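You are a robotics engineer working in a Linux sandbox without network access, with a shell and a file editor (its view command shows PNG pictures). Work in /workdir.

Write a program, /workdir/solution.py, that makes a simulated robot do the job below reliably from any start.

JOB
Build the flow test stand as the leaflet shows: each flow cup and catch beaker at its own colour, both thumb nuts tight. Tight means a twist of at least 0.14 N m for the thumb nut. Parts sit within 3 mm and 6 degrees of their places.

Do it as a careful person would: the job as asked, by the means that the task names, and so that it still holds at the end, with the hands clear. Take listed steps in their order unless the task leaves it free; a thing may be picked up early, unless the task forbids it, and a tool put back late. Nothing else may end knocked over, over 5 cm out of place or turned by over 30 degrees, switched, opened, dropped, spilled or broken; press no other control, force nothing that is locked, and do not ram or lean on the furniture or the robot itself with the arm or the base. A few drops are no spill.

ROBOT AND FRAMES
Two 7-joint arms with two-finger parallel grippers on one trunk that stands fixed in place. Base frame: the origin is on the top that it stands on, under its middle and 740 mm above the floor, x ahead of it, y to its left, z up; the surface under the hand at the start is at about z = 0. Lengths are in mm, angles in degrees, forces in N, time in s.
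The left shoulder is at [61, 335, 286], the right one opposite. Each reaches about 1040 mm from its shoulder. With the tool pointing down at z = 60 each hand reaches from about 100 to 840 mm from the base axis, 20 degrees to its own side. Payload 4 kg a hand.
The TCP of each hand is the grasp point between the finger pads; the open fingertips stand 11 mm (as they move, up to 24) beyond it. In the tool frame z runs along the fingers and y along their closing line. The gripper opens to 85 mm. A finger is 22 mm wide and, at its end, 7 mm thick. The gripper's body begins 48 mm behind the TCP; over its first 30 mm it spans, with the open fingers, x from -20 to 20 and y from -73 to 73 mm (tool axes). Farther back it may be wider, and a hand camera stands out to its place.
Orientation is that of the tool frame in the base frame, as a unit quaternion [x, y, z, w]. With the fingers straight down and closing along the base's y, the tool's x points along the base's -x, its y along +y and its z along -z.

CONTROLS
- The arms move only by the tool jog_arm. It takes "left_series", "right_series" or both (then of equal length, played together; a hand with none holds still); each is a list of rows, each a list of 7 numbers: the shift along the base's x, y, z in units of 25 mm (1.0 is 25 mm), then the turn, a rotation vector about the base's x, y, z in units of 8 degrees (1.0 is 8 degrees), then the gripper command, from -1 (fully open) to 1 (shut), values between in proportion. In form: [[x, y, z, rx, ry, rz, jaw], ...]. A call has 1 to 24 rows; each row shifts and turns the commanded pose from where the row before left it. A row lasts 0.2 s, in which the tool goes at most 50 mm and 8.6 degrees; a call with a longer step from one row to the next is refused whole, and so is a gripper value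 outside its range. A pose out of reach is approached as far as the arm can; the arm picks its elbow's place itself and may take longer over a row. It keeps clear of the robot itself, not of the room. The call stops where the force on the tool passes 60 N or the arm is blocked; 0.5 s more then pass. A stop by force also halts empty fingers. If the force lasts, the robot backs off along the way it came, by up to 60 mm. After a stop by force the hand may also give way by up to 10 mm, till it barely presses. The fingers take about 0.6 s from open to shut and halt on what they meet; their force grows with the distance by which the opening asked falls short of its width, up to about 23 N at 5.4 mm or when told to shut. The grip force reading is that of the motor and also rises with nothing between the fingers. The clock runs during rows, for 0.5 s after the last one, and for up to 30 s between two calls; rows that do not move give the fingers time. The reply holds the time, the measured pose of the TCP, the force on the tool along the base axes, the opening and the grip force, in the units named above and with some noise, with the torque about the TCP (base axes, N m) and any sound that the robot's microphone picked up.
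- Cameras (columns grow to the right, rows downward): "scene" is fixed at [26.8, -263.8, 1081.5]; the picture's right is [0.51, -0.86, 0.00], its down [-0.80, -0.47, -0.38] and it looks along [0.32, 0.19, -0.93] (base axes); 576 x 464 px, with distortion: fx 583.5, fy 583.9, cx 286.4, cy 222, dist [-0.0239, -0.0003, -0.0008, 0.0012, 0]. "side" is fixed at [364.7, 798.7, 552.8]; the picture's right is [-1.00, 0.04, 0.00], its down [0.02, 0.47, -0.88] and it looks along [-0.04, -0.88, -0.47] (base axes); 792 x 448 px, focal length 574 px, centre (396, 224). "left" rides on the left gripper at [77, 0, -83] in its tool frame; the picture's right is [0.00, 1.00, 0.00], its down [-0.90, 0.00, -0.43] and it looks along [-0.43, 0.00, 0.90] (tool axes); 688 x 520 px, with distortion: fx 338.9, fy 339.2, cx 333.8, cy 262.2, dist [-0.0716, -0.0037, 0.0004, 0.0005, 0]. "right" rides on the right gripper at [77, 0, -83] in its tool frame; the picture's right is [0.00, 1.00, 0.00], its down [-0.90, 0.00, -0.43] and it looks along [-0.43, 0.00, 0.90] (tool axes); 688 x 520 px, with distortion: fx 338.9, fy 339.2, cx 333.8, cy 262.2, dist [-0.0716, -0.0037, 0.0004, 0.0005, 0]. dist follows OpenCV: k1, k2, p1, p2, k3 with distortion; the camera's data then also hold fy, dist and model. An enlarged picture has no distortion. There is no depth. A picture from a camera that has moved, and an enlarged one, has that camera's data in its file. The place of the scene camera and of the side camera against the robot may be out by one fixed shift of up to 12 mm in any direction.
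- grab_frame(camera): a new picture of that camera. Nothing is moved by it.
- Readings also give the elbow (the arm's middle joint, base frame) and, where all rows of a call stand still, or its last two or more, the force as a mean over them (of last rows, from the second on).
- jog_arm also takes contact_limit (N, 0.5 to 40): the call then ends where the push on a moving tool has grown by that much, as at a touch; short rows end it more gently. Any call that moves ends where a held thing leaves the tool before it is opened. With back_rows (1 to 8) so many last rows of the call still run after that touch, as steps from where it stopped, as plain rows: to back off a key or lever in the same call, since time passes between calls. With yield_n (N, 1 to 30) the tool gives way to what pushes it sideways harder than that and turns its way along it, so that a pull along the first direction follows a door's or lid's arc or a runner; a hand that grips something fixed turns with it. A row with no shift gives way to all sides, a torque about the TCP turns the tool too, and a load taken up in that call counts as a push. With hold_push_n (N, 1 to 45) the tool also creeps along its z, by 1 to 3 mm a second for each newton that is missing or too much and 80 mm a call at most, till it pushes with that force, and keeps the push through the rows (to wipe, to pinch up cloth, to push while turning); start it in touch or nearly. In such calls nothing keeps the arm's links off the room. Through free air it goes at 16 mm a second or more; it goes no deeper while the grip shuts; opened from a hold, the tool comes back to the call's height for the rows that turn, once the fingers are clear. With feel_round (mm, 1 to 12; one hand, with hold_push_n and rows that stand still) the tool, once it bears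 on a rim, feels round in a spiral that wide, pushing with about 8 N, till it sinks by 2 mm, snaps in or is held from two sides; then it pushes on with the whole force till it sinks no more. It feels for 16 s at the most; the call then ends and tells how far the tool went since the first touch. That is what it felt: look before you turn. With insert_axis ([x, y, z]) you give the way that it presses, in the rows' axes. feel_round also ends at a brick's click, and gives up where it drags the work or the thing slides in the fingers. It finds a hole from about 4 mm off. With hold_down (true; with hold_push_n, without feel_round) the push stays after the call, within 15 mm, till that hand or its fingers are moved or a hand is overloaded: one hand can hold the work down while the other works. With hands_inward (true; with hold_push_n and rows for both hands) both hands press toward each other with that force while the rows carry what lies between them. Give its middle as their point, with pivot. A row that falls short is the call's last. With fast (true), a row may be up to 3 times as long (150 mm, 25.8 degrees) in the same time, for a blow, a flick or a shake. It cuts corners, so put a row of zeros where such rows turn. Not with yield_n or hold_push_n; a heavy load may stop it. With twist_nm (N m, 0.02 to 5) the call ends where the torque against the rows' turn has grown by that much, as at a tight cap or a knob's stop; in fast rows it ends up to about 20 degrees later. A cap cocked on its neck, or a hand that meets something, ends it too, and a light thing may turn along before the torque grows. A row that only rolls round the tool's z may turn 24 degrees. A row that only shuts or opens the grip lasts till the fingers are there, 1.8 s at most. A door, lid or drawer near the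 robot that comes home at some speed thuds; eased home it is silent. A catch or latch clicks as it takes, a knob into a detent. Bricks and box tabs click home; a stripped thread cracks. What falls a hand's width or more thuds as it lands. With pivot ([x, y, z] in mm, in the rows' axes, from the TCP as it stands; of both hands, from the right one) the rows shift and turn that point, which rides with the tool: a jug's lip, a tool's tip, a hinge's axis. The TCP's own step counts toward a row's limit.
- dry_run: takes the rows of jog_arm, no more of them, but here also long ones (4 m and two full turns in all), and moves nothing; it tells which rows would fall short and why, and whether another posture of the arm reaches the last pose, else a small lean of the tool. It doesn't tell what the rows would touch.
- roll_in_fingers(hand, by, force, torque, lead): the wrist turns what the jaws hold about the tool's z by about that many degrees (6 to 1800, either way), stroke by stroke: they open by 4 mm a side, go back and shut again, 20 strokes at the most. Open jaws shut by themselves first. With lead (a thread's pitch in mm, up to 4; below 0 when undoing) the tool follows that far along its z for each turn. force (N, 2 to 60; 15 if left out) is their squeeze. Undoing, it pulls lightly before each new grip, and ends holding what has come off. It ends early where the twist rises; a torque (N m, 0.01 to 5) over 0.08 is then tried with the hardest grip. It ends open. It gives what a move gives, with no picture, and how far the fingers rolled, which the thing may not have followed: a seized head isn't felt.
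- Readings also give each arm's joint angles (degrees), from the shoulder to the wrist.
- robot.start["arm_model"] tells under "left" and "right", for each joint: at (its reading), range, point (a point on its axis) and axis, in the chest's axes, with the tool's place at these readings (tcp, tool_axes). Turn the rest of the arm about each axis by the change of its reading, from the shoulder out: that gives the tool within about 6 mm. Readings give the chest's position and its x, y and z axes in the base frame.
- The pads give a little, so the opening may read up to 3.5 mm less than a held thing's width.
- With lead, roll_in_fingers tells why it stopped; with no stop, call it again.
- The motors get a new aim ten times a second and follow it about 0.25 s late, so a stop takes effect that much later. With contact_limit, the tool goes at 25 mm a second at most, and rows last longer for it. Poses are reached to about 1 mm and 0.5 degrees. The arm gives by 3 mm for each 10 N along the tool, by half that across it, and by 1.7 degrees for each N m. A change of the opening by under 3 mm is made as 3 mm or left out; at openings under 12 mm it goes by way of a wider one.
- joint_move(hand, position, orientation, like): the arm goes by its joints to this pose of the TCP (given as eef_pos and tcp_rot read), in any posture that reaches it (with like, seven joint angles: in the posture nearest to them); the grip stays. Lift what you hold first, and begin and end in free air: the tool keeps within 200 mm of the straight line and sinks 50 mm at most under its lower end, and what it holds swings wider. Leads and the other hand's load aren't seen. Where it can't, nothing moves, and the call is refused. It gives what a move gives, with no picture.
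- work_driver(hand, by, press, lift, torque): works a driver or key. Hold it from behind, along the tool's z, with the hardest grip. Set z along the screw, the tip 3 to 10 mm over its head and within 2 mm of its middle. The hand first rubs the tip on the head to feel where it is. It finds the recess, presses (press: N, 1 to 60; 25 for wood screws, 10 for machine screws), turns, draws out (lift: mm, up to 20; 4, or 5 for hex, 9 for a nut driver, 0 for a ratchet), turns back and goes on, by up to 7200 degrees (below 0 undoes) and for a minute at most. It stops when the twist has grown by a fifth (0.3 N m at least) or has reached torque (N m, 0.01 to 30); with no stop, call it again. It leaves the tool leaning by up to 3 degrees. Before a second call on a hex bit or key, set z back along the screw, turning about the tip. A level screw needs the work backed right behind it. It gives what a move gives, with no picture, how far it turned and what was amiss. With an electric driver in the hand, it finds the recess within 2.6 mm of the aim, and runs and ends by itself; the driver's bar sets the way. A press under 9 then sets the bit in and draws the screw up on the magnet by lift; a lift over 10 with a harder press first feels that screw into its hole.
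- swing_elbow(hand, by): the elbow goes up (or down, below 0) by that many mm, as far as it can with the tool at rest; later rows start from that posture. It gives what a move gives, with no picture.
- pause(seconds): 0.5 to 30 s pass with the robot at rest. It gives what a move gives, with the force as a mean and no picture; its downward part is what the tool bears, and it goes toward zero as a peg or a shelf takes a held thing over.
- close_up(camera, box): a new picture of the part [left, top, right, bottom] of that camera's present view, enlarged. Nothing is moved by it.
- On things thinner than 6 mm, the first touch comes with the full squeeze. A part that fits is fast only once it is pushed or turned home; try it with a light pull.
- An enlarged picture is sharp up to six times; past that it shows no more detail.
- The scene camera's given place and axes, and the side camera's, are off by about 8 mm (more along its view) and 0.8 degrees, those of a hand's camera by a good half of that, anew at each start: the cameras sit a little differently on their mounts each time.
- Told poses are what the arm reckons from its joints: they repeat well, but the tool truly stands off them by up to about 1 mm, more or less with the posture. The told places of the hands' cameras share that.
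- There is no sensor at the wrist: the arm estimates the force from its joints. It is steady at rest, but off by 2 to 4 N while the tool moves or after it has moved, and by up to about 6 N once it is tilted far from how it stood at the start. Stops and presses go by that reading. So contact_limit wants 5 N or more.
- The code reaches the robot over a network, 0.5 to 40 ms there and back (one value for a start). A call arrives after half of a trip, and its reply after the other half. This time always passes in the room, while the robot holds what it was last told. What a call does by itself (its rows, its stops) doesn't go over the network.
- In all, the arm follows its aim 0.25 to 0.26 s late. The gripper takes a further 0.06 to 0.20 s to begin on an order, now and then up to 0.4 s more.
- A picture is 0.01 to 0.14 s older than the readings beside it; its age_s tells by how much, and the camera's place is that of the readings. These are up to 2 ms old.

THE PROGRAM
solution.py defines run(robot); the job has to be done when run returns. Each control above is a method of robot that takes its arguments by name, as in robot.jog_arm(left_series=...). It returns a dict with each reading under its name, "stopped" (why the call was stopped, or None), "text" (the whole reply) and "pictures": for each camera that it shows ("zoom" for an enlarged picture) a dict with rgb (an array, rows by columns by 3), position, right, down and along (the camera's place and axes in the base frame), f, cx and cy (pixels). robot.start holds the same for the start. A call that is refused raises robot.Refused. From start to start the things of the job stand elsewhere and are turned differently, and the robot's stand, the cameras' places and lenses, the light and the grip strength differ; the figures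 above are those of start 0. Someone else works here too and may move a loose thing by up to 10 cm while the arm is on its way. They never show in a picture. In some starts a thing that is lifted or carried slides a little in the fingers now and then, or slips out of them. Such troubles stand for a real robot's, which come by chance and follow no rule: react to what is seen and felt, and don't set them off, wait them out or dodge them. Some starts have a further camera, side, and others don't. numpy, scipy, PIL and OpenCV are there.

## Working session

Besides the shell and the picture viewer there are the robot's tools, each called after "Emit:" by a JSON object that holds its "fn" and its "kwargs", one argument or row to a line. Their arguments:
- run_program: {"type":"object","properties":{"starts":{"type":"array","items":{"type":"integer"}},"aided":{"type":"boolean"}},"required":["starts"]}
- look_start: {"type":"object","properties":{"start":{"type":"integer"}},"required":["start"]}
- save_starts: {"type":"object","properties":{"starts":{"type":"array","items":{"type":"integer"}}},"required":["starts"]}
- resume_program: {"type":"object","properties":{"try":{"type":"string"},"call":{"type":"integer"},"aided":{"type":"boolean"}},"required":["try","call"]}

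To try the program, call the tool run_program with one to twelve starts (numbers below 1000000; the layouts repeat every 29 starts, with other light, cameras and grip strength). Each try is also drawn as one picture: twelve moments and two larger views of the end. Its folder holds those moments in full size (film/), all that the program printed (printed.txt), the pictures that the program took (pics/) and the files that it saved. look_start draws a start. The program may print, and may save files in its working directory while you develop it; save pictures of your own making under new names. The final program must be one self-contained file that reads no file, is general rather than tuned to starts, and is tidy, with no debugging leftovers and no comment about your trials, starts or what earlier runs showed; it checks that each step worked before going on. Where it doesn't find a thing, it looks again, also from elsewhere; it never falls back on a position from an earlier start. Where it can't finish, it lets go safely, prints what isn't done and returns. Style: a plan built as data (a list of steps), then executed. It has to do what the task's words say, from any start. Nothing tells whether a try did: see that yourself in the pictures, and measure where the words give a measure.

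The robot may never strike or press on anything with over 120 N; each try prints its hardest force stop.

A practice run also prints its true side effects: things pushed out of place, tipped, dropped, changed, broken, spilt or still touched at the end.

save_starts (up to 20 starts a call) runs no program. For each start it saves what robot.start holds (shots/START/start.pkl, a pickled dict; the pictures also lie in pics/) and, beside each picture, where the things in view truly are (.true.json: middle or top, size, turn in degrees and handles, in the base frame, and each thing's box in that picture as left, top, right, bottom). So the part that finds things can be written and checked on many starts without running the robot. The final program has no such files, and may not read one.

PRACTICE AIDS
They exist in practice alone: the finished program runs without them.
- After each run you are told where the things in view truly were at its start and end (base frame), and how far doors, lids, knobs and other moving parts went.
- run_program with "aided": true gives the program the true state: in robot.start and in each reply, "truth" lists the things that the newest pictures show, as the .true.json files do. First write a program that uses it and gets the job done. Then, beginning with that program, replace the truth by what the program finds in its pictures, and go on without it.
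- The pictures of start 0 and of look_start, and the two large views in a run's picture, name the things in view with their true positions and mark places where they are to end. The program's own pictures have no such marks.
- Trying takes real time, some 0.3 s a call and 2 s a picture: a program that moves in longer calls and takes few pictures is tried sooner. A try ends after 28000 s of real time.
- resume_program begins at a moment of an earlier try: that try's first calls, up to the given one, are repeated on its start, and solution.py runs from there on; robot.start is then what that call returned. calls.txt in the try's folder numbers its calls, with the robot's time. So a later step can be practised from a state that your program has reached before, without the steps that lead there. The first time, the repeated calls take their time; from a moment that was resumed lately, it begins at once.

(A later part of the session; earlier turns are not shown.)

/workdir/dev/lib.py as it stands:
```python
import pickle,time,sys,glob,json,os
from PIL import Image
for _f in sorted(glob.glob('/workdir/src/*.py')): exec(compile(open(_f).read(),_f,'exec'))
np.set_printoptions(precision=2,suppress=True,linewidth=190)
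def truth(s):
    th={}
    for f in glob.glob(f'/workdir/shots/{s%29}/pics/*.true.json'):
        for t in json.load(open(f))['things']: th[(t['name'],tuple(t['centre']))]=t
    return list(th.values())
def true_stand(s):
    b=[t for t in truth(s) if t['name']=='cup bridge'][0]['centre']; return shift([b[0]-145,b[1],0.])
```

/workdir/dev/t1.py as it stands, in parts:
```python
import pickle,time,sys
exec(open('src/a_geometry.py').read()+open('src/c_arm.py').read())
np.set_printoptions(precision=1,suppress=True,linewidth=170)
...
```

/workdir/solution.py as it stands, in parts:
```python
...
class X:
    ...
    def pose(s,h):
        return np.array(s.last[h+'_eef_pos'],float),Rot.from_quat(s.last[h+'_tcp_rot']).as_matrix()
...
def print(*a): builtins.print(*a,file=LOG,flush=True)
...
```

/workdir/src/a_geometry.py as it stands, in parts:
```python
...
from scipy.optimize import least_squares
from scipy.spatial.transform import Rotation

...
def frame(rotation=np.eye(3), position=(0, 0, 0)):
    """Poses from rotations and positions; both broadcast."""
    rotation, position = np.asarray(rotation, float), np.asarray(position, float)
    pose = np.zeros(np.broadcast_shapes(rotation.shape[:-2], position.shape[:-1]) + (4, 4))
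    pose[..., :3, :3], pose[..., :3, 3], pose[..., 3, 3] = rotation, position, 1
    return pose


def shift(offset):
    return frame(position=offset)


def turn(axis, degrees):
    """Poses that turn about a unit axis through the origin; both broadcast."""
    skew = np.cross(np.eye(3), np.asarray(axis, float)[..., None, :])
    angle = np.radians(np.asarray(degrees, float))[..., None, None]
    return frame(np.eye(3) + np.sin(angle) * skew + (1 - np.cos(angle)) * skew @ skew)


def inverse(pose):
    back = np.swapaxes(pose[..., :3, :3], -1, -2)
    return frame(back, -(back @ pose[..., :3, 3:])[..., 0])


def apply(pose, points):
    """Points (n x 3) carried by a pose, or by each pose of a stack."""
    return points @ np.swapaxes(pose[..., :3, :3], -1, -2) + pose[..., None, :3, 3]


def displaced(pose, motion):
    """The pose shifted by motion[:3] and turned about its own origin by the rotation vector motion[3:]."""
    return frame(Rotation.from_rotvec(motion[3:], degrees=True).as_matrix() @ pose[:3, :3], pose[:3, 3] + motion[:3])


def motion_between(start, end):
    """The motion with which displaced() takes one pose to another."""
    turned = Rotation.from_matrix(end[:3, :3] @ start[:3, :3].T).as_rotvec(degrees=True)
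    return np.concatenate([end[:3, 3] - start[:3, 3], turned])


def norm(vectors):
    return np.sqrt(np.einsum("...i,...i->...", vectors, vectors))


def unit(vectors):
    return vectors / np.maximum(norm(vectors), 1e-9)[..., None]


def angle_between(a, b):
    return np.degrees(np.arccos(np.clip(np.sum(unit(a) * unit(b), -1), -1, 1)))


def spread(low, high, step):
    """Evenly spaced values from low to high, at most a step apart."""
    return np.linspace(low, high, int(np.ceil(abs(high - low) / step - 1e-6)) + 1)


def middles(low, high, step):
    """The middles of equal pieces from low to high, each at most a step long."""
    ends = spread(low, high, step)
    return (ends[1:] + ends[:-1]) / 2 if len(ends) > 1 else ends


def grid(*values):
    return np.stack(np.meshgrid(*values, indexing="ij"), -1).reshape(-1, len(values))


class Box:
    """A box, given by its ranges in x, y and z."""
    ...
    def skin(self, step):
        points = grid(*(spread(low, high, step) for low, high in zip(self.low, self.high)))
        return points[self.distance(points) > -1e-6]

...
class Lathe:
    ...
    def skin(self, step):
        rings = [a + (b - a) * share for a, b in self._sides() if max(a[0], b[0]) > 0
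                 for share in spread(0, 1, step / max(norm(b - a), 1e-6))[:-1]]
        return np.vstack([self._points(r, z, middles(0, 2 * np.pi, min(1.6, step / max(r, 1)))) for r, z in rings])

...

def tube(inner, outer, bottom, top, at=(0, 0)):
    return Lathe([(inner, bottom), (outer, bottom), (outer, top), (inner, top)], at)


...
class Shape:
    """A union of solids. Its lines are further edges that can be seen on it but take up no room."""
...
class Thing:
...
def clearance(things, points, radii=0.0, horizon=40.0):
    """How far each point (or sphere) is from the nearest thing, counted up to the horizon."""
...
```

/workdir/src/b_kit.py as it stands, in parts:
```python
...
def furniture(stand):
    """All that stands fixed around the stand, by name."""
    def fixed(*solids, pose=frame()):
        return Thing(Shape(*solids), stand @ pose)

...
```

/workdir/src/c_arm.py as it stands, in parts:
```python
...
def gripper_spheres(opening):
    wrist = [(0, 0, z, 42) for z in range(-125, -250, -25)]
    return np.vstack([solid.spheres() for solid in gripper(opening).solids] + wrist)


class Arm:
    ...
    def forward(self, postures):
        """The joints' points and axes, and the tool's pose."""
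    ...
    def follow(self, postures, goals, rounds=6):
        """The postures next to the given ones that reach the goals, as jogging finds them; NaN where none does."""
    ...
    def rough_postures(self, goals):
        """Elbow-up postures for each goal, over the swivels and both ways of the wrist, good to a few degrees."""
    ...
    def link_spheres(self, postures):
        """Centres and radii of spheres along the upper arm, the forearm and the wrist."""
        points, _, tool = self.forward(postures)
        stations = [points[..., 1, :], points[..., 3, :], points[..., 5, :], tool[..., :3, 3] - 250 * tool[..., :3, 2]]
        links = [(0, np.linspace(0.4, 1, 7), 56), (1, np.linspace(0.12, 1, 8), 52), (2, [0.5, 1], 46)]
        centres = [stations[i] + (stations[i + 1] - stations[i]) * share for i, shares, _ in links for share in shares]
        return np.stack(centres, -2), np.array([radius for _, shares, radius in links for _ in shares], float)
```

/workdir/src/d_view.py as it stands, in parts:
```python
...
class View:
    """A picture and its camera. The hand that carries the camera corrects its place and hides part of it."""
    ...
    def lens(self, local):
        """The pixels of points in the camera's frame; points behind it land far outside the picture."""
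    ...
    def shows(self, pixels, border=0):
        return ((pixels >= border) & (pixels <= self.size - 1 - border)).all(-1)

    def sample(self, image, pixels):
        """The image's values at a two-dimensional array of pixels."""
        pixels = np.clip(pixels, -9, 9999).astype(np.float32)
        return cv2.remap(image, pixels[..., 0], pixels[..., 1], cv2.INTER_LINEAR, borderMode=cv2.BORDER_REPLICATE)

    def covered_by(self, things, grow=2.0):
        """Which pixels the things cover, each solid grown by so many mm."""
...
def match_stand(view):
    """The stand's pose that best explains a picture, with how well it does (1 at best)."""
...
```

```bash
cd /workdir && python3 - <<'E'
import re
s=open('src/a_geometry.py').read()
s=s.replace('''def tube(inner''','''class Balls:
    """A union of spheres."""

    def __init__(self, centres, radii):
        self.centres, self.radii = centres, radii
        self.corners = np.vstack([centres - radii[:, None], centres + radii[:, None]])

    def distance(self, points):
        return np.min([norm(points - centre) - radius for centre, radius in zip(self.centres, self.radii)], 0)


def tube(inner''',1)
s=s.replace("from scipy.spatial.transform","from scipy.sparse.csgraph import dijkstra\nfrom scipy.spatial.transform")
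open('src/a_geometry.py','w').write(s)
E
cat > src/g_motion.py <<'E'


# ---------------------------------------------------------------------------------------------
# Moving the arms
# ---------------------------------------------------------------------------------------------

DOWN = turn(Y, 180)
PARKED = np.array([0.0, -10, 0, 95, 0, 25, 0])
TRAVEL_GAP, LINK_GAP = 18.0, 12.0


class Setback(Exception):
    """Something did not go as planned; the step may be tried again."""


class Hand:
    """One arm with its gripper: the last readings, what it holds and how its camera truly sits."""

    def __init__(self, start, side):
        self.side, self.arm = side, Arm(start, side)
        self.mount = frame()
        self.opening = FULL_OPENING
        self.load, self.hold = None, frame()
        self.read(start)
        self.blank = View(start["pictures"][side], self)
        self.told_camera = inverse(self.pose) @ self.blank.told

    def read(self, reply):
        self.posture = np.array(reply[self.side + "_joint angles"], float)
        self.pose = frame(Rotation.from_quat(reply[self.side + "_tcp_rot"]).as_matrix(), reply[self.side + "_eef_pos"])
        self.width = float(np.clip(reply[self.side + "_grip_width"], 0, FULL_OPENING))
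        if self.load:
            self.load.pose = self.pose @ self.hold

    def spheres(self):
        """The gripper and its load as spheres in the tool frame."""
        spheres = gripper_spheres(round(max(self.width, self.opening)))
        if self.load:
            spheres = np.vstack([spheres, np.insert(apply(self.hold, self.load.shape.skin(12)), 3, 0, 1)])
        return spheres

    def body(self, posture):
        """The arm in a posture, as an obstacle for the other arm."""
        centres, radii = self.arm.link_spheres(posture)
        head = apply(self.arm.forward(posture)[2], np.array([[0, 0, -25], [25, 0, -110], [20, 0, -185]]))
        return Thing(Shape(Balls(np.vstack([centres, head]), np.append(radii, [75, 90, 75]))), frame())


class Arms:
    """Moves both arms through the room without touching what is known to be in it."""

    def __init__(self, robot):
        self.robot = robot
        self.hands = [Hand(robot.start, side) for side in ("right", "left")]
        self.fixed, self.parts = {}, []
        self.random = np.random.default_rng(0)

    def other(self, hand):
        return self.hands[hand is self.hands[0]]

    def call(self, control, **arguments):
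        try:
            reply = getattr(self.robot, control)(**arguments)
        except self.robot.Refused as refusal:
            raise Setback(f"{control} was refused: {refusal}") from None
        for hand in self.hands:
            hand.read(reply)
        return reply

    def scenery(self, but=()):
        """The fixed things and the parts that stand about."""
        but = [*but, *(hand.load for hand in self.hands)]
        things = [*self.fixed.values(), *self.parts, POLE, *(hand.arm.column for hand in self.hands)]
        return [thing for thing in things if thing not in but]

    def obstacles(self, hand, but=()):
        """All that a hand has to avoid once the other arm is parked."""
        return self.scenery(but) + [self.other(hand).body(PARKED)]

    def link_gaps(self, hand, postures, things):
        centres, radii = hand.arm.link_spheres(postures)
        return clearance([thing for thing in things if thing is not hand.arm.column], centres, radii).min(-1) - LINK_GAP

    def gaps(self, hand, postures, things):
        """The room around the arm, the gripper and its load in each posture."""
        spheres = hand.spheres()
        tool = clearance(things, apply(hand.arm.forward(postures)[2], spheres[:, :3]), spheres[:, 3], TRAVEL_GAP + 5)
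        return np.minimum(tool.min(-1), self.link_gaps(hand, postures, things))

    def postures(self, hand, goals, things):
        """For each goal, the most comfortable posture that has room for the links, and its discomfort."""
        rough = hand.arm.rough_postures(goals)
        margin = hand.arm.margin(rough)
        discomfort = abs(rough[..., 2]) / 60 + abs(rough[..., 4]) / 180 + np.maximum(25 - margin, 0) / 15
        usable = margin > JOINT_MARGIN + 2
        usable[usable] = self.link_gaps(hand, rough[usable], things) > 10
        discomfort = np.where(usable, discomfort, np.inf)
        best = np.nan_to_num(rough[np.arange(len(goals)), discomfort.argmin(1)])
        postures = hand.arm.follow(best, goals, 4)
        return postures, np.where(hand.arm.margin(postures) > JOINT_MARGIN, discomfort.min(1), np.inf)

    def route(self, hand, goal):
        """Postures that lead to the goal by straight joint moves with room all the way, or None."""
        arm, other = hand.arm, self.other(hand)
        things = self.scenery() + [other.body(other.posture)]
        ends = np.array([hand.posture, goal])
        lifted = shift(np.outer([40, 90, 160, 240], Z))[:, None] @ arm.forward(ends)[2]
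        between = ends[0] + self.random.uniform(0, 1, (90, 1)) * (ends[1] - ends[0])
        scatter = self.random.normal(0, [20, 20, 20, 20, 20, 25, 30], (90, 7)) - [0, 12, 0, 0, 0, 0, 0]
        vias = np.vstack([arm.follow(ends, lifted).reshape(-1, 7), between + scatter])
        vias = vias[arm.margin(vias) > 3]
        nodes = np.vstack([ends, vias[self.gaps(hand, vias, things) > 8][:45]])
        wanted = np.minimum(self.gaps(hand, nodes, things) - 1.5, TRAVEL_GAP)
        lengths = norm((nodes[:, None] - nodes) * [1, 1, 0.6, 0.8, 0.4, 0.4, 0.15]) + 15
        checked = set()
        for _ in range(150):
            distances, before = dijkstra(lengths, indices=0, return_predecessors=True)
            if np.isinf(distances[1]):
                break
            path = [1]
            while path[0]:
                path.insert(0, before[path[0]])
            for a, b in zip(path, path[1:]):
                if (a, b) not in checked:
                    share = spread(0, 1, 1.3 / lengths[a, b])
                    tight = np.minimum(wanted[a] + share * lengths[a, b], wanted[b] + (1 - share) * lengths[a, b])
                    gaps = self.gaps(hand, nodes[a] + share[:, None] * (nodes[b] - nodes[a]), things)
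                    if (gaps < np.minimum((tight + min(wanted[a], wanted[b])) / 2, TRAVEL_GAP)).any():
                        lengths[a, b] = lengths[b, a] = 0
                        break
                    checked.add((a, b))
            else:
                return nodes[path[1:]]
        return None

    def travel(self, hand, goal):
        """Takes the arm to a posture through free air."""
        if abs(hand.posture - goal).max() < 0.5:
            return
        if goal is not PARKED:
            self.travel(self.other(hand), PARKED)
        route = self.route(hand, goal)
        if route is None:
            raise Setback(f"the {hand.side} arm has no free way")
        for posture in route:
            self.swing(hand, hand.posture, posture)

    def swing(self, hand, start, end):
        """A straight joint move, in pieces so short that the tool cannot stray from the checked path."""
        first, middle, last = hand.arm.forward(np.array([start, (start + end) / 2, end]))[2]
        if norm((middle - (first + last) / 2)[:3, 3]) > 30 or abs(end - start)[:6].max() > 75:
            self.swing(hand, start, (start + end) / 2)
            return self.swing(hand, (start + end) / 2, end)
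        reply = self.call("joint_move", hand=hand.side, position=last[:3, 3].tolist(),
                          orientation=Rotation.from_matrix(last[:3, :3]).as_quat().tolist(), like=end.tolist())
        if abs(hand.posture - end).max() > 8:
            raise Setback(f"the {hand.side} arm stopped on its way: {reply['stopped']}")

    def rows(self, hand, rows, **options):
        """Plays rows of motions (mm and degrees) with the fingers at the hand's opening."""
        jaw = float(np.clip(1 - 2 * hand.opening / FULL_OPENING, -1, 1))
        series = [(np.asarray(row) / [25, 25, 25, 8, 8, 8]).tolist() + [jaw] for row in rows]
        for first in range(0, len(series), 24):
            reply = self.call("jog_arm", **{hand.side + "_series": series[first:first + 24]}, **options)
            if reply["stopped"]:
                break
        return reply

    def jog(self, hand, goal, step=20.0, rest=0, **options):
        """Moves the tool straight to a pose. Tells whether it got there without being stopped."""
        motion = motion_between(hand.pose, goal)
        count = int(max(norm(motion[:3]) / step, norm(motion[3:]) / min(step / 2, 7))) + 1
        if hand.arm.margin(hand.arm.follow(hand.posture, goal, 8)) < 1:
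            raise Setback(f"the {hand.side} arm is at the end of its reach")
        return not self.rows(hand, [motion / count] * count + [np.zeros(6)] * rest, **options)["stopped"]

    def grip(self, hand, opening):
        hand.opening = float(np.clip(opening, 0, FULL_OPENING))
        self.rows(hand, [np.zeros(6)])

    def look(self, hand, box=None):
        """A picture from the hand's camera, or an enlarged part of it."""
        if box is None:
            return View(self.robot.grab_frame(camera=hand.side)["pictures"][hand.side], hand)
        return View(self.robot.close_up(camera=hand.side, box=box)["pictures"]["zoom"], hand)

    def look_from(self, hand, posture):
        self.travel(hand, posture)
        self.rows(hand, [np.zeros(6)] * 2)
        return self.look(hand)

    def vantage_points(self, spots, height, pitch, most):
        """Hands and postures from which, between them, each spot is seen from several sides."""
        low, high = spots.min(0) - pitch, spots.max(0) + pitch
        places = grid(middles(low[0], high[0], pitch), middles(low[1], high[1], pitch), [height])
        tools = (shift(places)[:, None] @ turn(Z, np.arange(0, 360, 45)) @ DOWN).reshape(-1, 4, 4)
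        options, sides, costs = [], [], []
        for hand in self.hands:
            things, spheres = self.obstacles(hand), hand.spheres()
            postures, discomfort = self.postures(hand, tools, things)
            usable = np.isfinite(discomfort)
            usable[usable] = clearance(things, apply(tools[usable], spheres[:, :3]), spheres[:, 3]).min(1) > 25
            cameras = tools[usable] @ hand.told_camera
            pixels = hand.blank.lens(apply(inverse(cameras), spots))
            free = (~hand.blank.covered_by([hand.blank.fingers], 5)).astype(np.uint8)
            sight = cameras[:, None, :3, 3] - spots
            steep = angle_between(sight, Z)
            seen = hand.blank.shows(pixels, 30) & (hand.blank.sample(free, pixels) > 0) & (steep < 50)
            rays = (spots + 0 * sight)[seen][:, None] + unit(sight[seen])[:, None] * np.arange(12, 260, 16)[:, None]
            seen[seen] = clearance([t for t in things if t is not self.fixed.get("unknown")], rays, 0, 8.0).min(1) > 7
            sector = np.where(steep < 12, 5, np.arctan2(sight[..., 1], sight[..., 0]) * 2.5 / np.pi % 5).astype(int)
            sides.append(seen[..., None] & (sector[..., None] == np.arange(6)))
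            options += [(hand, posture) for posture in postures[usable]]
            costs.append(discomfort[usable] + norm(tools[usable, :3, 3] - hand.arm.shoulder) / 300)
        sides, costs = np.concatenate(sides), np.concatenate(costs)
        chosen, covered = [], np.zeros((len(spots), 6), bool)
        while len(chosen) < most and len(options):
            worth = np.array([1, 1, 0.7, 0.15, 0.03, 0, 0])[covered.sum(1)]
            gains = (sides & ~covered).any(2) @ worth / (1 + 0.05 * costs)
            if gains.max() <= 0:
                break
            chosen.append(options[gains.argmax()])
            covered |= sides[gains.argmax()]
        return sorted(chosen, key=lambda option: (option[0].side != "right", option[1][6]))
E
cat > dev/collect.py <<'E'
import pickle,builtins,time
LOG=open('log.txt','w')
def log(*a): builtins.print(*a,file=LOG,flush=True)
def pack(v):
    return dict(rgb=v.rgb,told=v.told,focal=v.focal,centre=v.centre,distortion=v.distortion,size=v.size,side=v.hand.side,width=v.hand.width,tool=v.hand.pose.copy(),q=v.hand.posture.copy())
def run(robot):
    np.set_printoptions(precision=1,suppress=True,linewidth=190)
    A=Arms(robot); out={'cal':[],'survey':[]}
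    call=A.call
    def logged(c,**k):
        t0=time.time(); r=call(c,**k)
        if c=='joint_move': h=[h for h in A.hands if h.side==k['hand']][0]; log(c,h.side,h.posture,'dq',h.posture-k['like'],'dp',h.pose[:3,3]-k['position'],r['time_s'],r['stopped'],round(time.time()-t0,1))
        return r
    A.call=logged
    res=[(match_stand(View(p)),c) for c,p in robot.start['pictures'].items() if c!='side']
    (sc,stand),c=max(res,key=lambda r:r[0][0]+(0.25 if r[1]!='scene' and r[0][0]>.55 else 0)); log(sc,c,stand[:3,3])
    A.fixed=furniture(stand); A.fixed['unknown']=Thing(Shape(Box((-400,400),(-600,600),(0,130))),stand)
    for h in A.hands:
        tools=stand@shift((-15,0,175))@turn(Z,[180.])@DOWN
        q,d=A.postures(h,tools,A.obstacles(h)); log(q,d)
        for q7 in(-120,0,120):
            out['cal'].append(pack(A.look_from(h,np.r_[q[0,:6],q7])))
    spots=apply(stand,grid(spread(-280,280,40),spread(-520,520,40),[20.]))
    spots=spots[clearance([t for t in A.scenery() if t is not A.fixed['unknown']],spots)>5]
    t0=time.time(); V=A.vantage_points(spots,270,100,12); log('views',len(spots),time.time()-t0)
    for h,q in V[::-1]:
        out['survey'].append(pack(A.look_from(h,q)))
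    out['stand']=stand
    pickle.dump(out,open('survey.pkl','wb'))
E
cat > build.py <<'E'
"""python3 build.py [dev files...]: concatenates src/*.py (and the dev files) into solution.py"""
import glob,sys
open('solution.py','w').write(''.join(open(f).read() for f in sorted(glob.glob('src/*.py'))+sys.argv[1:]))
E
cat > dev/fake.py <<'E'
class Fake:
    """kinematic stand-in for the robot"""
    class Refused(Exception): pass
    def __init__(s,n):
        s.start=pickle.load(open(f'/workdir/shots/{n}/start.pkl','rb')); s.state=dict(s.start); s.arms={h:Arm(s.start,h) for h in('left','right')}; s.n=0
    def put(s,h,q):
        T=s.arms[h].forward(np.array(q))[2]; s.state[h+'_joint angles']=list(q); s.state[h+'_eef_pos']=T[:3,3]; s.state[h+'_tcp_rot']=Rotation.from_matrix(T[:3,:3]).as_quat(); s.n+=1
    def joint_move(s,hand,position,orientation,like): s.put(hand,like); return s.state
    def jog_arm(s,left_series=None,right_series=None,**k):
        h='left' if left_series else 'right'; q=np.array(s.state[h+'_joint angles']); T=s.arms[h].forward(q)[2]
        for r in left_series or right_series:
            T=displaced(T,np.array(r[:6])*[25,25,25,8,8,8]); q=s.arms[h].follow(q,T); s.state[h+'_grip_width']=(1-r[6])*42.5
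        s.put(h,q); return s.state
    def grab_frame(s,camera): return s.start
E
python3 build.py dev/collect.py; mkdir -p /tmp/w && cd /tmp/w && cat > /workdir/dev/t3.py <<'E'
exec(open('/workdir/dev/lib.py').read()); exec(open('/workdir/dev/fake.py').read()); exec(open('/workdir/dev/collect.py').read())
for s in map(int,sys.argv[1:]):
    t0=time.time(); r=Fake(s)
    try: run(r); print(s,r.n,time.time()-t0)
    except Setback as e: print(s,'FAIL',e)
E
python3 /workdir/dev/t3.py 0; cat log.txt
```

```text
0 56 2.3177335262298584
0.7112098336219788 right [346. -90.   0.]
[[ 41.3  16.9   0.1 113.5  -0.   49.6 -41.3]] [0.]
joint_move left [  5.3  12.4 -15.   81.    8.3  53.6  70.8] dq [0. 0. 0. 0. 0. 0. 0.] dp [0. 0. 0.] 0.0 None 0.0
joint_move left [  0. -10.   0.  95.   0.  25.   0.] dq [0. 0. 0. 0. 0. 0. 0.] dp [0. 0. 0.] 0.0 None 0.0
joint_move right [102.7 -27.6  57.8 100.1  30.9  83.3  70.2] dq [0. 0. 0. 0. 0. 0. 0.] dp [0. 0. 0.] 0.0 None 0.0
joint_move right [ 82.2 -12.7  38.6 104.5  20.6  72.1   6.8] dq [0. 0. 0. 0. 0. 0. 0.] dp [0. 0. 0.] 0.0 None 0.0
joint_move right [  41.3   16.9    0.1  113.5   -0.    49.6 -120. ] dq [0. 0. 0. 0. 0. 0. 0.] dp [0. 0. 0.] 0.0 None 0.0
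joint_move right [ 41.3  16.9   0.1 113.5  -0.   49.6   0. ] dq [0. 0. 0. 0. 0. 0. 0.] dp [0. 0. 0.] 0.0 None 0.0
joint_move right [ 41.3  16.9   0.1 113.5  -0.   49.6 120. ] dq [0. 0. 0. 0. 0. 0. 0.] dp [0. 0. 0.] 0.0 None 0.0
[[ 57.   32.6  -0.   87.    0.   60.3 -57. ]] [0.]
joint_move right [ 20.7   3.5   0.  104.2  -0.   37.3  60. ] dq [0. 0. 0. 0. 0. 0. 0.] dp [0. 0. 0.] 0.0 None 0.0
joint_move right [  0. -10.   0.  95.   0.  25.   0.] dq [0. 0. 0. 0. 0. 0. 0.] dp [0. 0. 0.] 0.0 None 0.0
joint_move left [ 14.3   0.7  -0.   93.    0.   33.8 -30. ] dq [0. 0. 0. 0. 0. 0. 0.] dp [0. 0. 0.] 0.0 None 0.0
joint_move left [ 28.5  11.3  -0.   91.    0.   42.7 -60. ] dq [0. 0. 0. 0. 0. 0. 0.] dp [0. 0. 0.] 0.0 None 0.0
joint_move left [  57.    32.6   -0.    87.     0.    60.3 -120. ] dq [0. 0. 0. 0. 0. 0. 0.] dp [0. 0. 0.] 0.0 None 0.0
joint_move left [57.  32.6 -0.  87.   0.  60.3  0. ] dq [0. 0. 0. 0. 0. 0. 0.] dp [0. 0. 0.] 0.0 None 0.0
joint_move left [ 57.   32.6  -0.   87.    0.   60.3 120. ] dq [0. 0. 0. 0. 0. 0. 0.] dp [0. 0. 0.] 0.0 None 0.0
views 346 0.4141271114349365
joint_move left [ 66.    8.9   0.1 103.9  -0.   67.2 114.1] dq [0. 0. 0. 0. 0. 0. 0.] dp [0. 0. 0.] 0.0 None 0.0
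joint_move left [ 36.2   7.7   0.1 105.4  -0.   66.9  98.9] dq [0. 0. 0. 0. 0. 0. 0.] dp [0. 0. 0.] 0.0 None 0.0
joint_move left [  6.5   6.4   0.1 106.9  -0.   66.7  83.7] dq [0. 0. 0. 0. 0. 0. 0.] dp [0. 0. 0.] 0.0 None 0.0
joint_move left [ 30.   10.8   0.1 101.4  -0.   67.9  37.6] dq [0. 0. 0. 0. 0. 0. 0.] dp [0. 0. 0.] 0.0 None 0.0
joint_move left [53.5 15.1  0.  95.9 -0.  69.  -8.5] dq [0. 0. 0. 0. 0. 0. 0.] dp [0. 0. 0.] 0.0 None 0.0
joint_move left [ 22.9  17.    0.   93.2  -0.   69.8 -22.9] dq [0. 0. 0. 0. 0. 0. 0.] dp [0. 0. 0.] 0.0 None 0.0
joint_move left [ -7.7  18.8   0.   90.6  -0.   70.6 -37.3] dq [0. 0. 0. 0. 0. 0. 0.] dp [0. 0. 0.] 0.0 None 0.0
joint_move left [   9.1   -6.4    0.2  119.7    0.    66.7 -143.9] dq [0. 0. 0. 0. 0. 0. 0.] dp [0. 0. 0.] 0.0 None 0.0
joint_move left [  4.5  -8.2   0.1 107.4   0.   45.8 -71.9] dq [0. 0. 0. 0. 0. 0. 0.] dp [0. 0. 0.] 0.0 None 0.0
joint_move left [  0. -10.   0.  95.   0.  25.   0.] dq [0. 0. 0. 0. 0. 0. 0.] dp [0. 0. 0.] 0.0 None 0.0
joint_move right [  5.8  -8.1   0.1 107.2   0.   45.8  61.8] dq [0. 0. 0. 0. 0. 0. 0.] dp [0. 0. 0.] 0.0 None 0.0
joint_move right [ 11.5  -6.2   0.2 119.5   0.   66.7 123.7] dq [0. 0. 0. 0. 0. 0. 0.] dp [0. 0. 0.] 0.0 None 0.0
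joint_move right [ 6.4 18.7  0.1 90.8 -0.  70.5 -6.3] dq [0. 0. 0. 0. 0. 0. 0.] dp [0. 0. 0.] 0.0 None 0.0
joint_move right [-15.3  33.6   0.   66.7  -0.   79.6 -29.7] dq [0. 0. 0. 0. 0. 0. 0.] dp [0. 0. 0.] 0.0 None 0.0
joint_move right [ 14.8  38.9   0.   57.   -0.   84.1 -37.4] dq [0. 0. 0. 0. 0. 0. 0.] dp [0. 0. 0.] 0.0 None 0.0
joint_move right [ 45.   44.2   0.   47.3  -0.   88.5 -45. ] dq [0. 0. 0. 0. 0. 0. 0.] dp [0. 0. 0.] 0.0 None 0.0
joint_move right [ 24.8  37.1   0.   59.2  -0.   83.7 -47.4] dq [0. 0. 0. 0. 0. 0. 0.] dp [0. 0. 0.] 0.0 None 0.0
joint_move right [  4.7  30.    0.   71.   -0.   78.9 -49.7] dq [0. 0. 0. 0. 0. 0. 0.] dp [0. 0. 0.] 0.0 None 0.0
joint_move right [-15.4  22.9   0.1  82.9  -0.   74.1 -52. ] dq [0. 0. 0. 0. 0. 0. 0.] dp [0. 0. 0.] 0.0 None 0.0
joint_move right [-35.6  15.9   0.1  94.8  -0.   69.3 -54.4] dq [0. 0. 0. 0. 0. 0. 0.] dp [0. 0. 0.] 0.0 None 0.0
joint_move right [-56.2  -2.9  -9.7 106.4   8.5  85.1 -91.8] dq [0. 0. 0. 0. 0. 0. 0.] dp [0. 0. 0.] 0.0 None 0.0
joint_move right [ -78.6   -6.4    0.2  119.7    0.    66.7 -101.3] dq [0. 0. 0. 0. 0. 0. 0.] dp [0. 0. 0.] 0.0 None 0.0
joint_move right [ -44.8   -6.3    0.2  119.6    0.    66.7 -112.5] dq [0. 0. 0. 0. 0. 0. 0.] dp [0. 0. 0.] 0.0 None 0.0
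joint_move right [ -11.1   -6.2    0.2  119.6    0.    66.7 -123.7] dq [0. 0. 0. 0. 0. 0. 0.] dp [0. 0. 0.] 0.0 None 0.0
```

```bash
cd /tmp/w && python3 /workdir/dev/t3.py $(seq 0 28) | tr '\n' ';'
```

```text
0 56 2.3542420864105225;1 57 2.4585273265838623;2 59 2.3852269649505615;3 51 2.3207929134368896;4 55 2.4305527210235596;5 55 2.4487383365631104;6 56 2.4419515132904053;7 59 2.553410530090332;8 55 2.42812180519104;9 62 2.536233901977539;10 50 2.423121929168701;11 54 2.430537700653076;12 59 2.463834285736084;13 50 2.476402997970581;14 53 2.4727671146392822;15 57 2.5195693969726562;16 50 2.436065196990967;17 53 2.501021385192871;18 56 2.4896674156188965;19 49 2.4351913928985596;20 50 2.438643217086792;21 60 2.4336960315704346;22 54 2.553558588027954;23 54 2.6167566776275635;24 54 2.458806276321411;25 50 2.4158759117126465;26 51 2.4838707447052;27 52 2.4435269832611084;28 51 2.550572633743286;
```

Emit:
{"fn": "run_program", "kwargs": {
  "starts": [0,4]
}}

```text
start 0: the program crashed; ended at 53 s after 18 calls; force stops 0; side effects: none; picture: runs/012_start0/film.png
truly, at the start (base frame, mm): stand leg middle [380.0, -376.0, 66.0], turned -100.0 degrees; stand leg middle [620.0, -396.0, 8.0], turned 87.0 degrees; cup bridge middle [493.0, -90.0, 23.0], turned -90.0 degrees; catch beaker middle [411.0, -325.0, 30.0], turned -90.0 degrees; flow cup middle [335.0, 145.0, 39.0], turned -90.0 degrees; cup plunger middle [270.0, 115.0, 49.0], turned 27.0 degrees; catch beaker middle [217.0, -256.0, 30.0], turned -114.0 degrees; flow cup middle [487.0, 145.0, 39.0], turned -90.0 degrees; cup plunger middle [196.0, 49.0, 37.0], turned -102.0 degrees; catch beaker middle [511.0, -316.0, 30.0], turned -78.0 degrees; flow cup middle [168.0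, 110.0, 22.0], turned 123.0 degrees; cup plunger middle [540.0, 222.0, 22.0], turned 112.0 degrees; catch beaker middle [335.0, -325.0, 30.0], turned -90.0 degrees; flow cup middle [411.0, 145.0, 39.0], turned -90.0 degrees; cup plunger middle [396.0, 277.0, 24.0], turned 112.0 degrees; ruled plate middle [373.0, -480.0, 44.0], turned 0.0 degrees
truly, at the end (base frame, mm): stand leg middle [380.0, -376.0, 66.0], turned -100.0 degrees; stand leg middle [620.0, -396.0, 8.0], turned 87.0 degrees; cup bridge middle [493.0, -90.0, 23.0], turned -90.0 degrees; catch beaker middle [411.0, -325.0, 30.0], turned -90.0 degrees; flow cup middle [335.0, 145.0, 39.0], turned -90.0 degrees; cup plunger middle [270.0, 115.0, 49.0], turned 27.0 degrees; catch beaker middle [217.0, -256.0, 30.0], turned -114.0 degrees; flow cup middle [487.0, 145.0, 39.0], turned -90.0 degrees; cup plunger middle [196.0, 49.0, 37.0], turned -102.0 degrees; catch beaker middle [511.0, -316.0, 30.0], turned -78.0 degrees; flow cup middle [168.0, 110.0, 22.0], turned 123.0 degrees; cup plunger middle [540.0, 222.0, 22.0], turned 112.0 degrees; catch beaker middle [335.0, -325.0, 30.0], turned -90.0 degrees; flow cup middle [411.0, 145.0, 39.0], turned -90.0 degrees; cup plunger middle [396.0, 277.0, 24.0], turned 112.0 degrees; ruled plate middle [373.0, -480.0, 44.0], turned 0.0 degrees
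Traceback (most recent call last):
  File "solution.py", line 759, in run
    out['cal'].append(pack(A.look_from(h,np.r_[q[0,:6],q7])))
                           ~~~~~~~~~~~^^^^^^^^^^^^^^^^^^^^^
  File "solution.py", line 701, in look_from
    self.travel(hand, posture)
    ~~~~~~~~~~~^^^^^^^^^^^^^^^
  File "solution.py", line 659, in travel
    self.swing(hand, hand.posture, posture)
    ~~~~~~~~~~^^^^^^^^^^^^^^^^^^^^^^^^^^^^^
  File "solution.py", line 665, in swing
    self.swing(hand, start, (start + end) / 2)
    ~~~~~~~~~~^^^^^^^^^^^^^^^^^^^^^^^^^^^^^^^^
  File "solution.py", line 665, in swing
    self.swing(hand, start, (start + end) / 2)
    ~~~~~~~~~~^^^^^^^^^^^^^^^^^^^^^^^^^^^^^^^^
  File "solution.py", line 670, in swing
    raise Setback(f"the {hand.side} arm stopped on its way: {reply['stopped']}")
<run_path>.Setback: the left arm stopped on its way: None

start 4: the program crashed; ended at 51 s after 15 calls; force stops 0; side effects: none; picture: runs/012_start4/film.png
truly, at the start (base frame, mm): stand leg middle [609.0, -298.0, 11.0], turned -90.0 degrees; stand leg middle [530.0, -446.0, 66.0], turned 2.0 degrees; cup bridge middle [493.0, -90.0, 23.0], turned -90.0 degrees; catch beaker middle [411.0, -325.0, 30.0], turned -90.0 degrees; flow cup middle [335.0, 145.0, 39.0], turned -90.0 degrees; cup plunger middle [133.0, 327.0, 15.0], turned 134.0 degrees; catch beaker middle [204.0, -257.0, 30.0], turned -16.0 degrees; flow cup middle [487.0, 145.0, 39.0], turned -90.0 degrees; cup plunger middle [217.0, 272.0, 24.0], turned 80.0 degrees; catch beaker middle [487.0, -325.0, 30.0], turned -90.0 degrees; flow cup middle [259.0, 145.0, 39.0], turned -90.0 degrees; cup plunger middle [358.0, 312.0, 24.0], turned -179.0 degrees; catch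 beaker middle [335.0, -325.0, 30.0], turned -90.0 degrees; flow cup middle [420.0, 190.0, 37.0], turned -174.0 degrees; cup plunger middle [395.0, 263.0, 24.0], turned -21.0 degrees; ruled plate middle [373.0, -480.0, 44.0], turned 0.0 degrees
truly, at the end (base frame, mm): stand leg middle [609.0, -298.0, 11.0], turned -90.0 degrees; stand leg middle [530.0, -446.0, 66.0], turned 2.0 degrees; cup bridge middle [493.0, -90.0, 23.0], turned -90.0 degrees; catch beaker middle [411.0, -325.0, 30.0], turned -90.0 degrees; flow cup middle [335.0, 145.0, 39.0], turned -90.0 degrees; cup plunger middle [133.0, 327.0, 15.0], turned 134.0 degrees; catch beaker middle [204.0, -257.0, 30.0], turned -16.0 degrees; flow cup middle [487.0, 145.0, 39.0], turned -90.0 degrees; cup plunger middle [217.0, 272.0, 24.0], turned 80.0 degrees; catch beaker middle [487.0, -325.0, 30.0], turned -90.0 degrees; flow cup middle [259.0, 145.0, 39.0], turned -90.0 degrees; cup plunger middle [358.0, 312.0, 24.0], turned -179.0 degrees; catch beaker middle [335.0, -325.0, 30.0], turned -90.0 degrees; flow cup middle [420.0, 190.0, 37.0], turned -174.0 degrees; cup plunger middle [395.0, 263.0, 24.0], turned -21.0 degrees; ruled plate middle [373.0, -480.0, 44.0], turned 0.0 degrees
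Traceback (most recent call last):
  File "solution.py", line 759, in run
    out['cal'].append(pack(A.look_from(h,np.r_[q[0,:6],q7])))
                           ~~~~~~~~~~~^^^^^^^^^^^^^^^^^^^^^
  File "solution.py", line 701, in look_from
    self.travel(hand, posture)
    ~~~~~~~~~~~^^^^^^^^^^^^^^^
  File "solution.py", line 659, in travel
    self.swing(hand, hand.posture, posture)
    ~~~~~~~~~~^^^^^^^^^^^^^^^^^^^^^^^^^^^^^
  File "solution.py", line 665, in swing
    self.swing(hand, start, (start + end) / 2)
    ~~~~~~~~~~^^^^^^^^^^^^^^^^^^^^^^^^^^^^^^^^
  File "solution.py", line 665, in swing
    self.swing(hand, start, (start + end) / 2)
    ~~~~~~~~~~^^^^^^^^^^^^^^^^^^^^^^^^^^^^^^^^
  File "solution.py", line 670, in swing
    raise Setback(f"the {hand.side} arm stopped on its way: {reply['stopped']}")
<run_path>.Setback: the left arm stopped on its way: None
```

```bash
cd /workdir && cat runs/012_start0/log.txt runs/012_start4/log.txt; tail -3 runs/012_start0/calls.txt
```

```text
0.7112098336219788 right [346. -90.   0.]
[[ 41.3  16.9   0.1 113.5  -0.   49.6 -41.3]] [0.]
joint_move left [  7.   12.4 -12.9  80.9   7.8  53.9  71.2] dq [ 1.7 -0.   2.1 -0.1 -0.5  0.3  0.4] dp [-0.2  0.1 -0.2] 5.9 None 3.2
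joint_move left [  0.1 -10.1   0.1  95.1   0.3  24.9  -0.6] dq [ 0.1 -0.1  0.1  0.1  0.3 -0.1 -0.6] dp [-0.6  0.2 -0.1] 10.2 None 2.5
joint_move right [100.7 -26.2  58.1  99.9  29.2  82.3  72.2] dq [-2.   1.4  0.3 -0.2 -1.7 -1.   2. ] dp [0.  0.3 0.4] 14.0 None 1.9
joint_move right [ 81.3 -12.4  38.1 104.4  20.2  72.    7.6] dq [-0.9  0.3 -0.5 -0.1 -0.4 -0.1  0.8] dp [ 0.2 -0.  -0. ] 17.9 None 2.4
joint_move right [  43.3   17.1    2.5  113.4   -0.9   49.8 -119.1] dq [ 2.   0.2  2.4 -0.1 -0.9  0.2  0.9] dp [ 0.2  0.  -0.3] 25.1 None 3.9
joint_move left [  0.1 -10.1   0.   95.1   0.4  24.9  -0.6] dq [ 0.1 -0.1  0.   0.1  0.4 -0.1 -0.6] dp [-0.4  0.1 -0.2] 26.8 None 0.4
joint_move right [ 39.8  17.   -2.1 113.4   1.1  49.6  -1.4] dq [-1.5  0.1 -2.2 -0.1  1.1 -0.  -1.4] dp [-0.2  0.1 -0.1] 33.5 None 3.9
joint_move left [  0.1 -10.1   0.   95.1   0.4  24.9  -0.6] dq [ 0.1 -0.1  0.   0.1  0.4 -0.1 -0.6] dp [-0.4  0.1 -0.2] 35.1 None 0.5
joint_move right [ 41.3  16.8   0.2 113.7  -0.4  49.3 120.3] dq [-0.  -0.1  0.1  0.2 -0.4 -0.3  0.3] dp [-0.1  0.1 -0.2] 42.0 None 3.9
[[ 57.   32.6  -0.   87.    0.   60.3 -57. ]] [0.]
joint_move right [ 25.7   3.3   5.6 104.6  -1.5  37.1  61.6] dq [ 5.1 -0.1  5.5  0.2 -1.3 -0.   1.5] dp [-0.3 -0.   0.1] 46.7 None 2.1
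joint_move right [ -0.6 -10.   -0.5  95.   -0.4  24.9   0.4] dq [-0.6  0.  -0.5  0.  -0.4 -0.1  0.4] dp [ 0.3 -0.3  0.6] 50.4 None 2.1
joint_move left [  3.8   0.9 -10.8  92.7   1.2  33.9 -31. ] dq [-10.5   0.3 -10.8  -0.4   0.9   0.1  -0.6] dp [ 0.1  0.3 -0. ] 52.7 None 1.4
0.7234323024749756 left [346. -87.   0.]
[[ 41.7  17.2   0.  113.1  -0.   49.7 -41.6]] [0.]
joint_move left [  3.6   4.1 -14.1  87.2   4.3  54.9  72.6] dq [ 0.3  0.   0.5 -0.1 -0.1  0.2  0.2] dp [0.2 0.4 0.2] 6.1 None 2.9
joint_move left [  0.4 -10.1   0.5  95.1  -0.1  25.    0.1] dq [ 0.4 -0.1  0.5  0.1 -0.1  0.   0.1] dp [-0.1  0.5 -0.2] 10.4 None 2.4
joint_move right [  0.9  25.  -39.6  99.3  16.   69.2  11. ] dq [ 0.6 -0.1  0.8  0.  -0.3 -0.1  0.4] dp [ 0.3 -0.1 -0.4] 17.6 None 3.7
joint_move right [  41.5   17.2   -0.2  113.1    0.3   49.8 -120.4] dq [-0.2  0.  -0.2 -0.   0.3  0.1 -0.4] dp [ 0.  -0.4  0.1] 24.9 None 4.0
joint_move right [ 40.5  17.2  -1.5 113.2   0.5  49.5  -0.6] dq [-1.2  0.  -1.5  0.1  0.5 -0.2 -0.6] dp [-0.2  0.1 -0.1] 32.5 None 3.6
joint_move right [ 41.2  17.1  -0.5 113.2  -0.1  49.5 120. ] dq [-0.5 -0.1 -0.5  0.1 -0.1 -0.2  0. ] dp [-0.1  0.1 -0.4] 40.2 None 4.0
[[ 56.8  32.3  -0.   87.6  -0.   60.1 -56.8]] [0.]
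joint_move right [ 26.9   3.3   6.6 104.5  -1.5  36.8  61.4] dq [ 6.3 -0.3  6.8  0.4 -1.4 -0.5  1.4] dp [ 0.5 -0.  -0.1] 44.9 None 2.0
joint_move right [  1.5 -10.    1.1  94.8   1.3  25.4  -0.9] dq [ 1.5  0.   1.1 -0.2  1.3  0.4 -0.9] dp [-0.4  0.3  0.1] 48.6 None 2.1
joint_move left [  3.9   0.8 -10.7  92.7   1.1  33.9 -30.9] dq [-10.6   0.3 -11.   -0.4   1.2   0.1  -1. ] dp [-0.3 -0.5  0.3] 50.9 None 1.4
16 46.7 s joint_move
17 50.4 s joint_move
18 52.7 s joint_move
```

```bash
cd /workdir && ls -la --time-style=full-iso runs/012_start0 runs/012_start4 | cut -c30-; nproc; ps aux --sort=-%cpu | head -5 | cut -c1-200
```

```text
4096 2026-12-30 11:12:52.765374967 +0000 .
4096 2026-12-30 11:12:13.217376657 +0000 ..
 359 1970-01-01 00:00:00.000000000 +0000 calls.txt
4096 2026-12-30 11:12:52.757374968 +0000 film
5617 1970-01-01 00:00:00.000000000 +0000 film.png
1769 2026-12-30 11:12:48.218396606 +0000 log.txt
4096 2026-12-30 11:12:42.602186036 +0000 pics
1100 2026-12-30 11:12:48.221375161 +0000 printed.txt
8369 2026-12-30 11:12:13.221983780 +0000 solution.py



096 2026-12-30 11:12:50.917375046 +0000 .
096 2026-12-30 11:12:13.217376657 +0000 ..
296 1970-01-01 00:00:00.000000000 +0000 calls.txt
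096 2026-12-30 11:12:50.909375047 +0000 film
275 1970-01-01 00:00:00.000000000 +0000 film.png
365 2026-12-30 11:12:46.277530390 +0000 log.txt
096 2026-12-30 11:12:40.739246786 +0000 pics
100 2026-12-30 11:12:46.281375244 +0000 printed.txt
369 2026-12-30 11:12:13.094413901 +0000 solution.py
2
USER       PID %CPU %MEM    VSZ   RSS TTY      STAT START   TIME COMMAND
root      2494  0.1  0.0      0     0 ?        I    11:07   0:00 [kdamond.0]
root         1  0.1  0.3  64776 12804 ?        S<Ll 07:39   0:23 /process_api --firecracker-init --addr 0.0.0.0:2024 --max-ws-buffer-size 32768 --block-local-connections --log-vsock-port 5002 --contro
root       708  0.0  0.0      0     0 ?        I    09:19   0:00 [kworker/1:1-events]
```

```bash
cd /workdir
python3 - <<'E'
s=open('src/g_motion.py').read()
s=s.replace('''    def spheres(self):
        """The gripper and its load''','''    def is_at(self, posture):
        """Whether the tool and the elbow are where this posture has them."""
        (joints, wanted), _, (tool, goal) = self.arm.forward(np.array([self.posture, posture]))
        return norm(motion_between(tool, goal)) < 4 and norm(joints - wanted).max() < 60

    def spheres(self):
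        """The gripper and its load''')
s=s.replace("if abs(hand.posture - goal).max() < 0.5:","if hand.is_at(goal):")
s=s.replace("if abs(hand.posture - end).max() > 8:","if not hand.is_at(end):")
s=s.replace("(first + last) / 2)[:3, 3]) > 30","(first + last) / 2)[:3, 3]) > 45")
open('src/g_motion.py','w').write(s)
s=open('dev/collect.py').read()
s=s.replace("'dp',h.pose[:3,3]-k['position'],","'delb',norm(h.arm.forward(h.posture)[0][3]-h.arm.forward(np.array(k['like']))[0][3]).round(),")
open('dev/collect.py','w').write(s)
E
python3 build.py dev/collect.py
```

```text
(no output)
```

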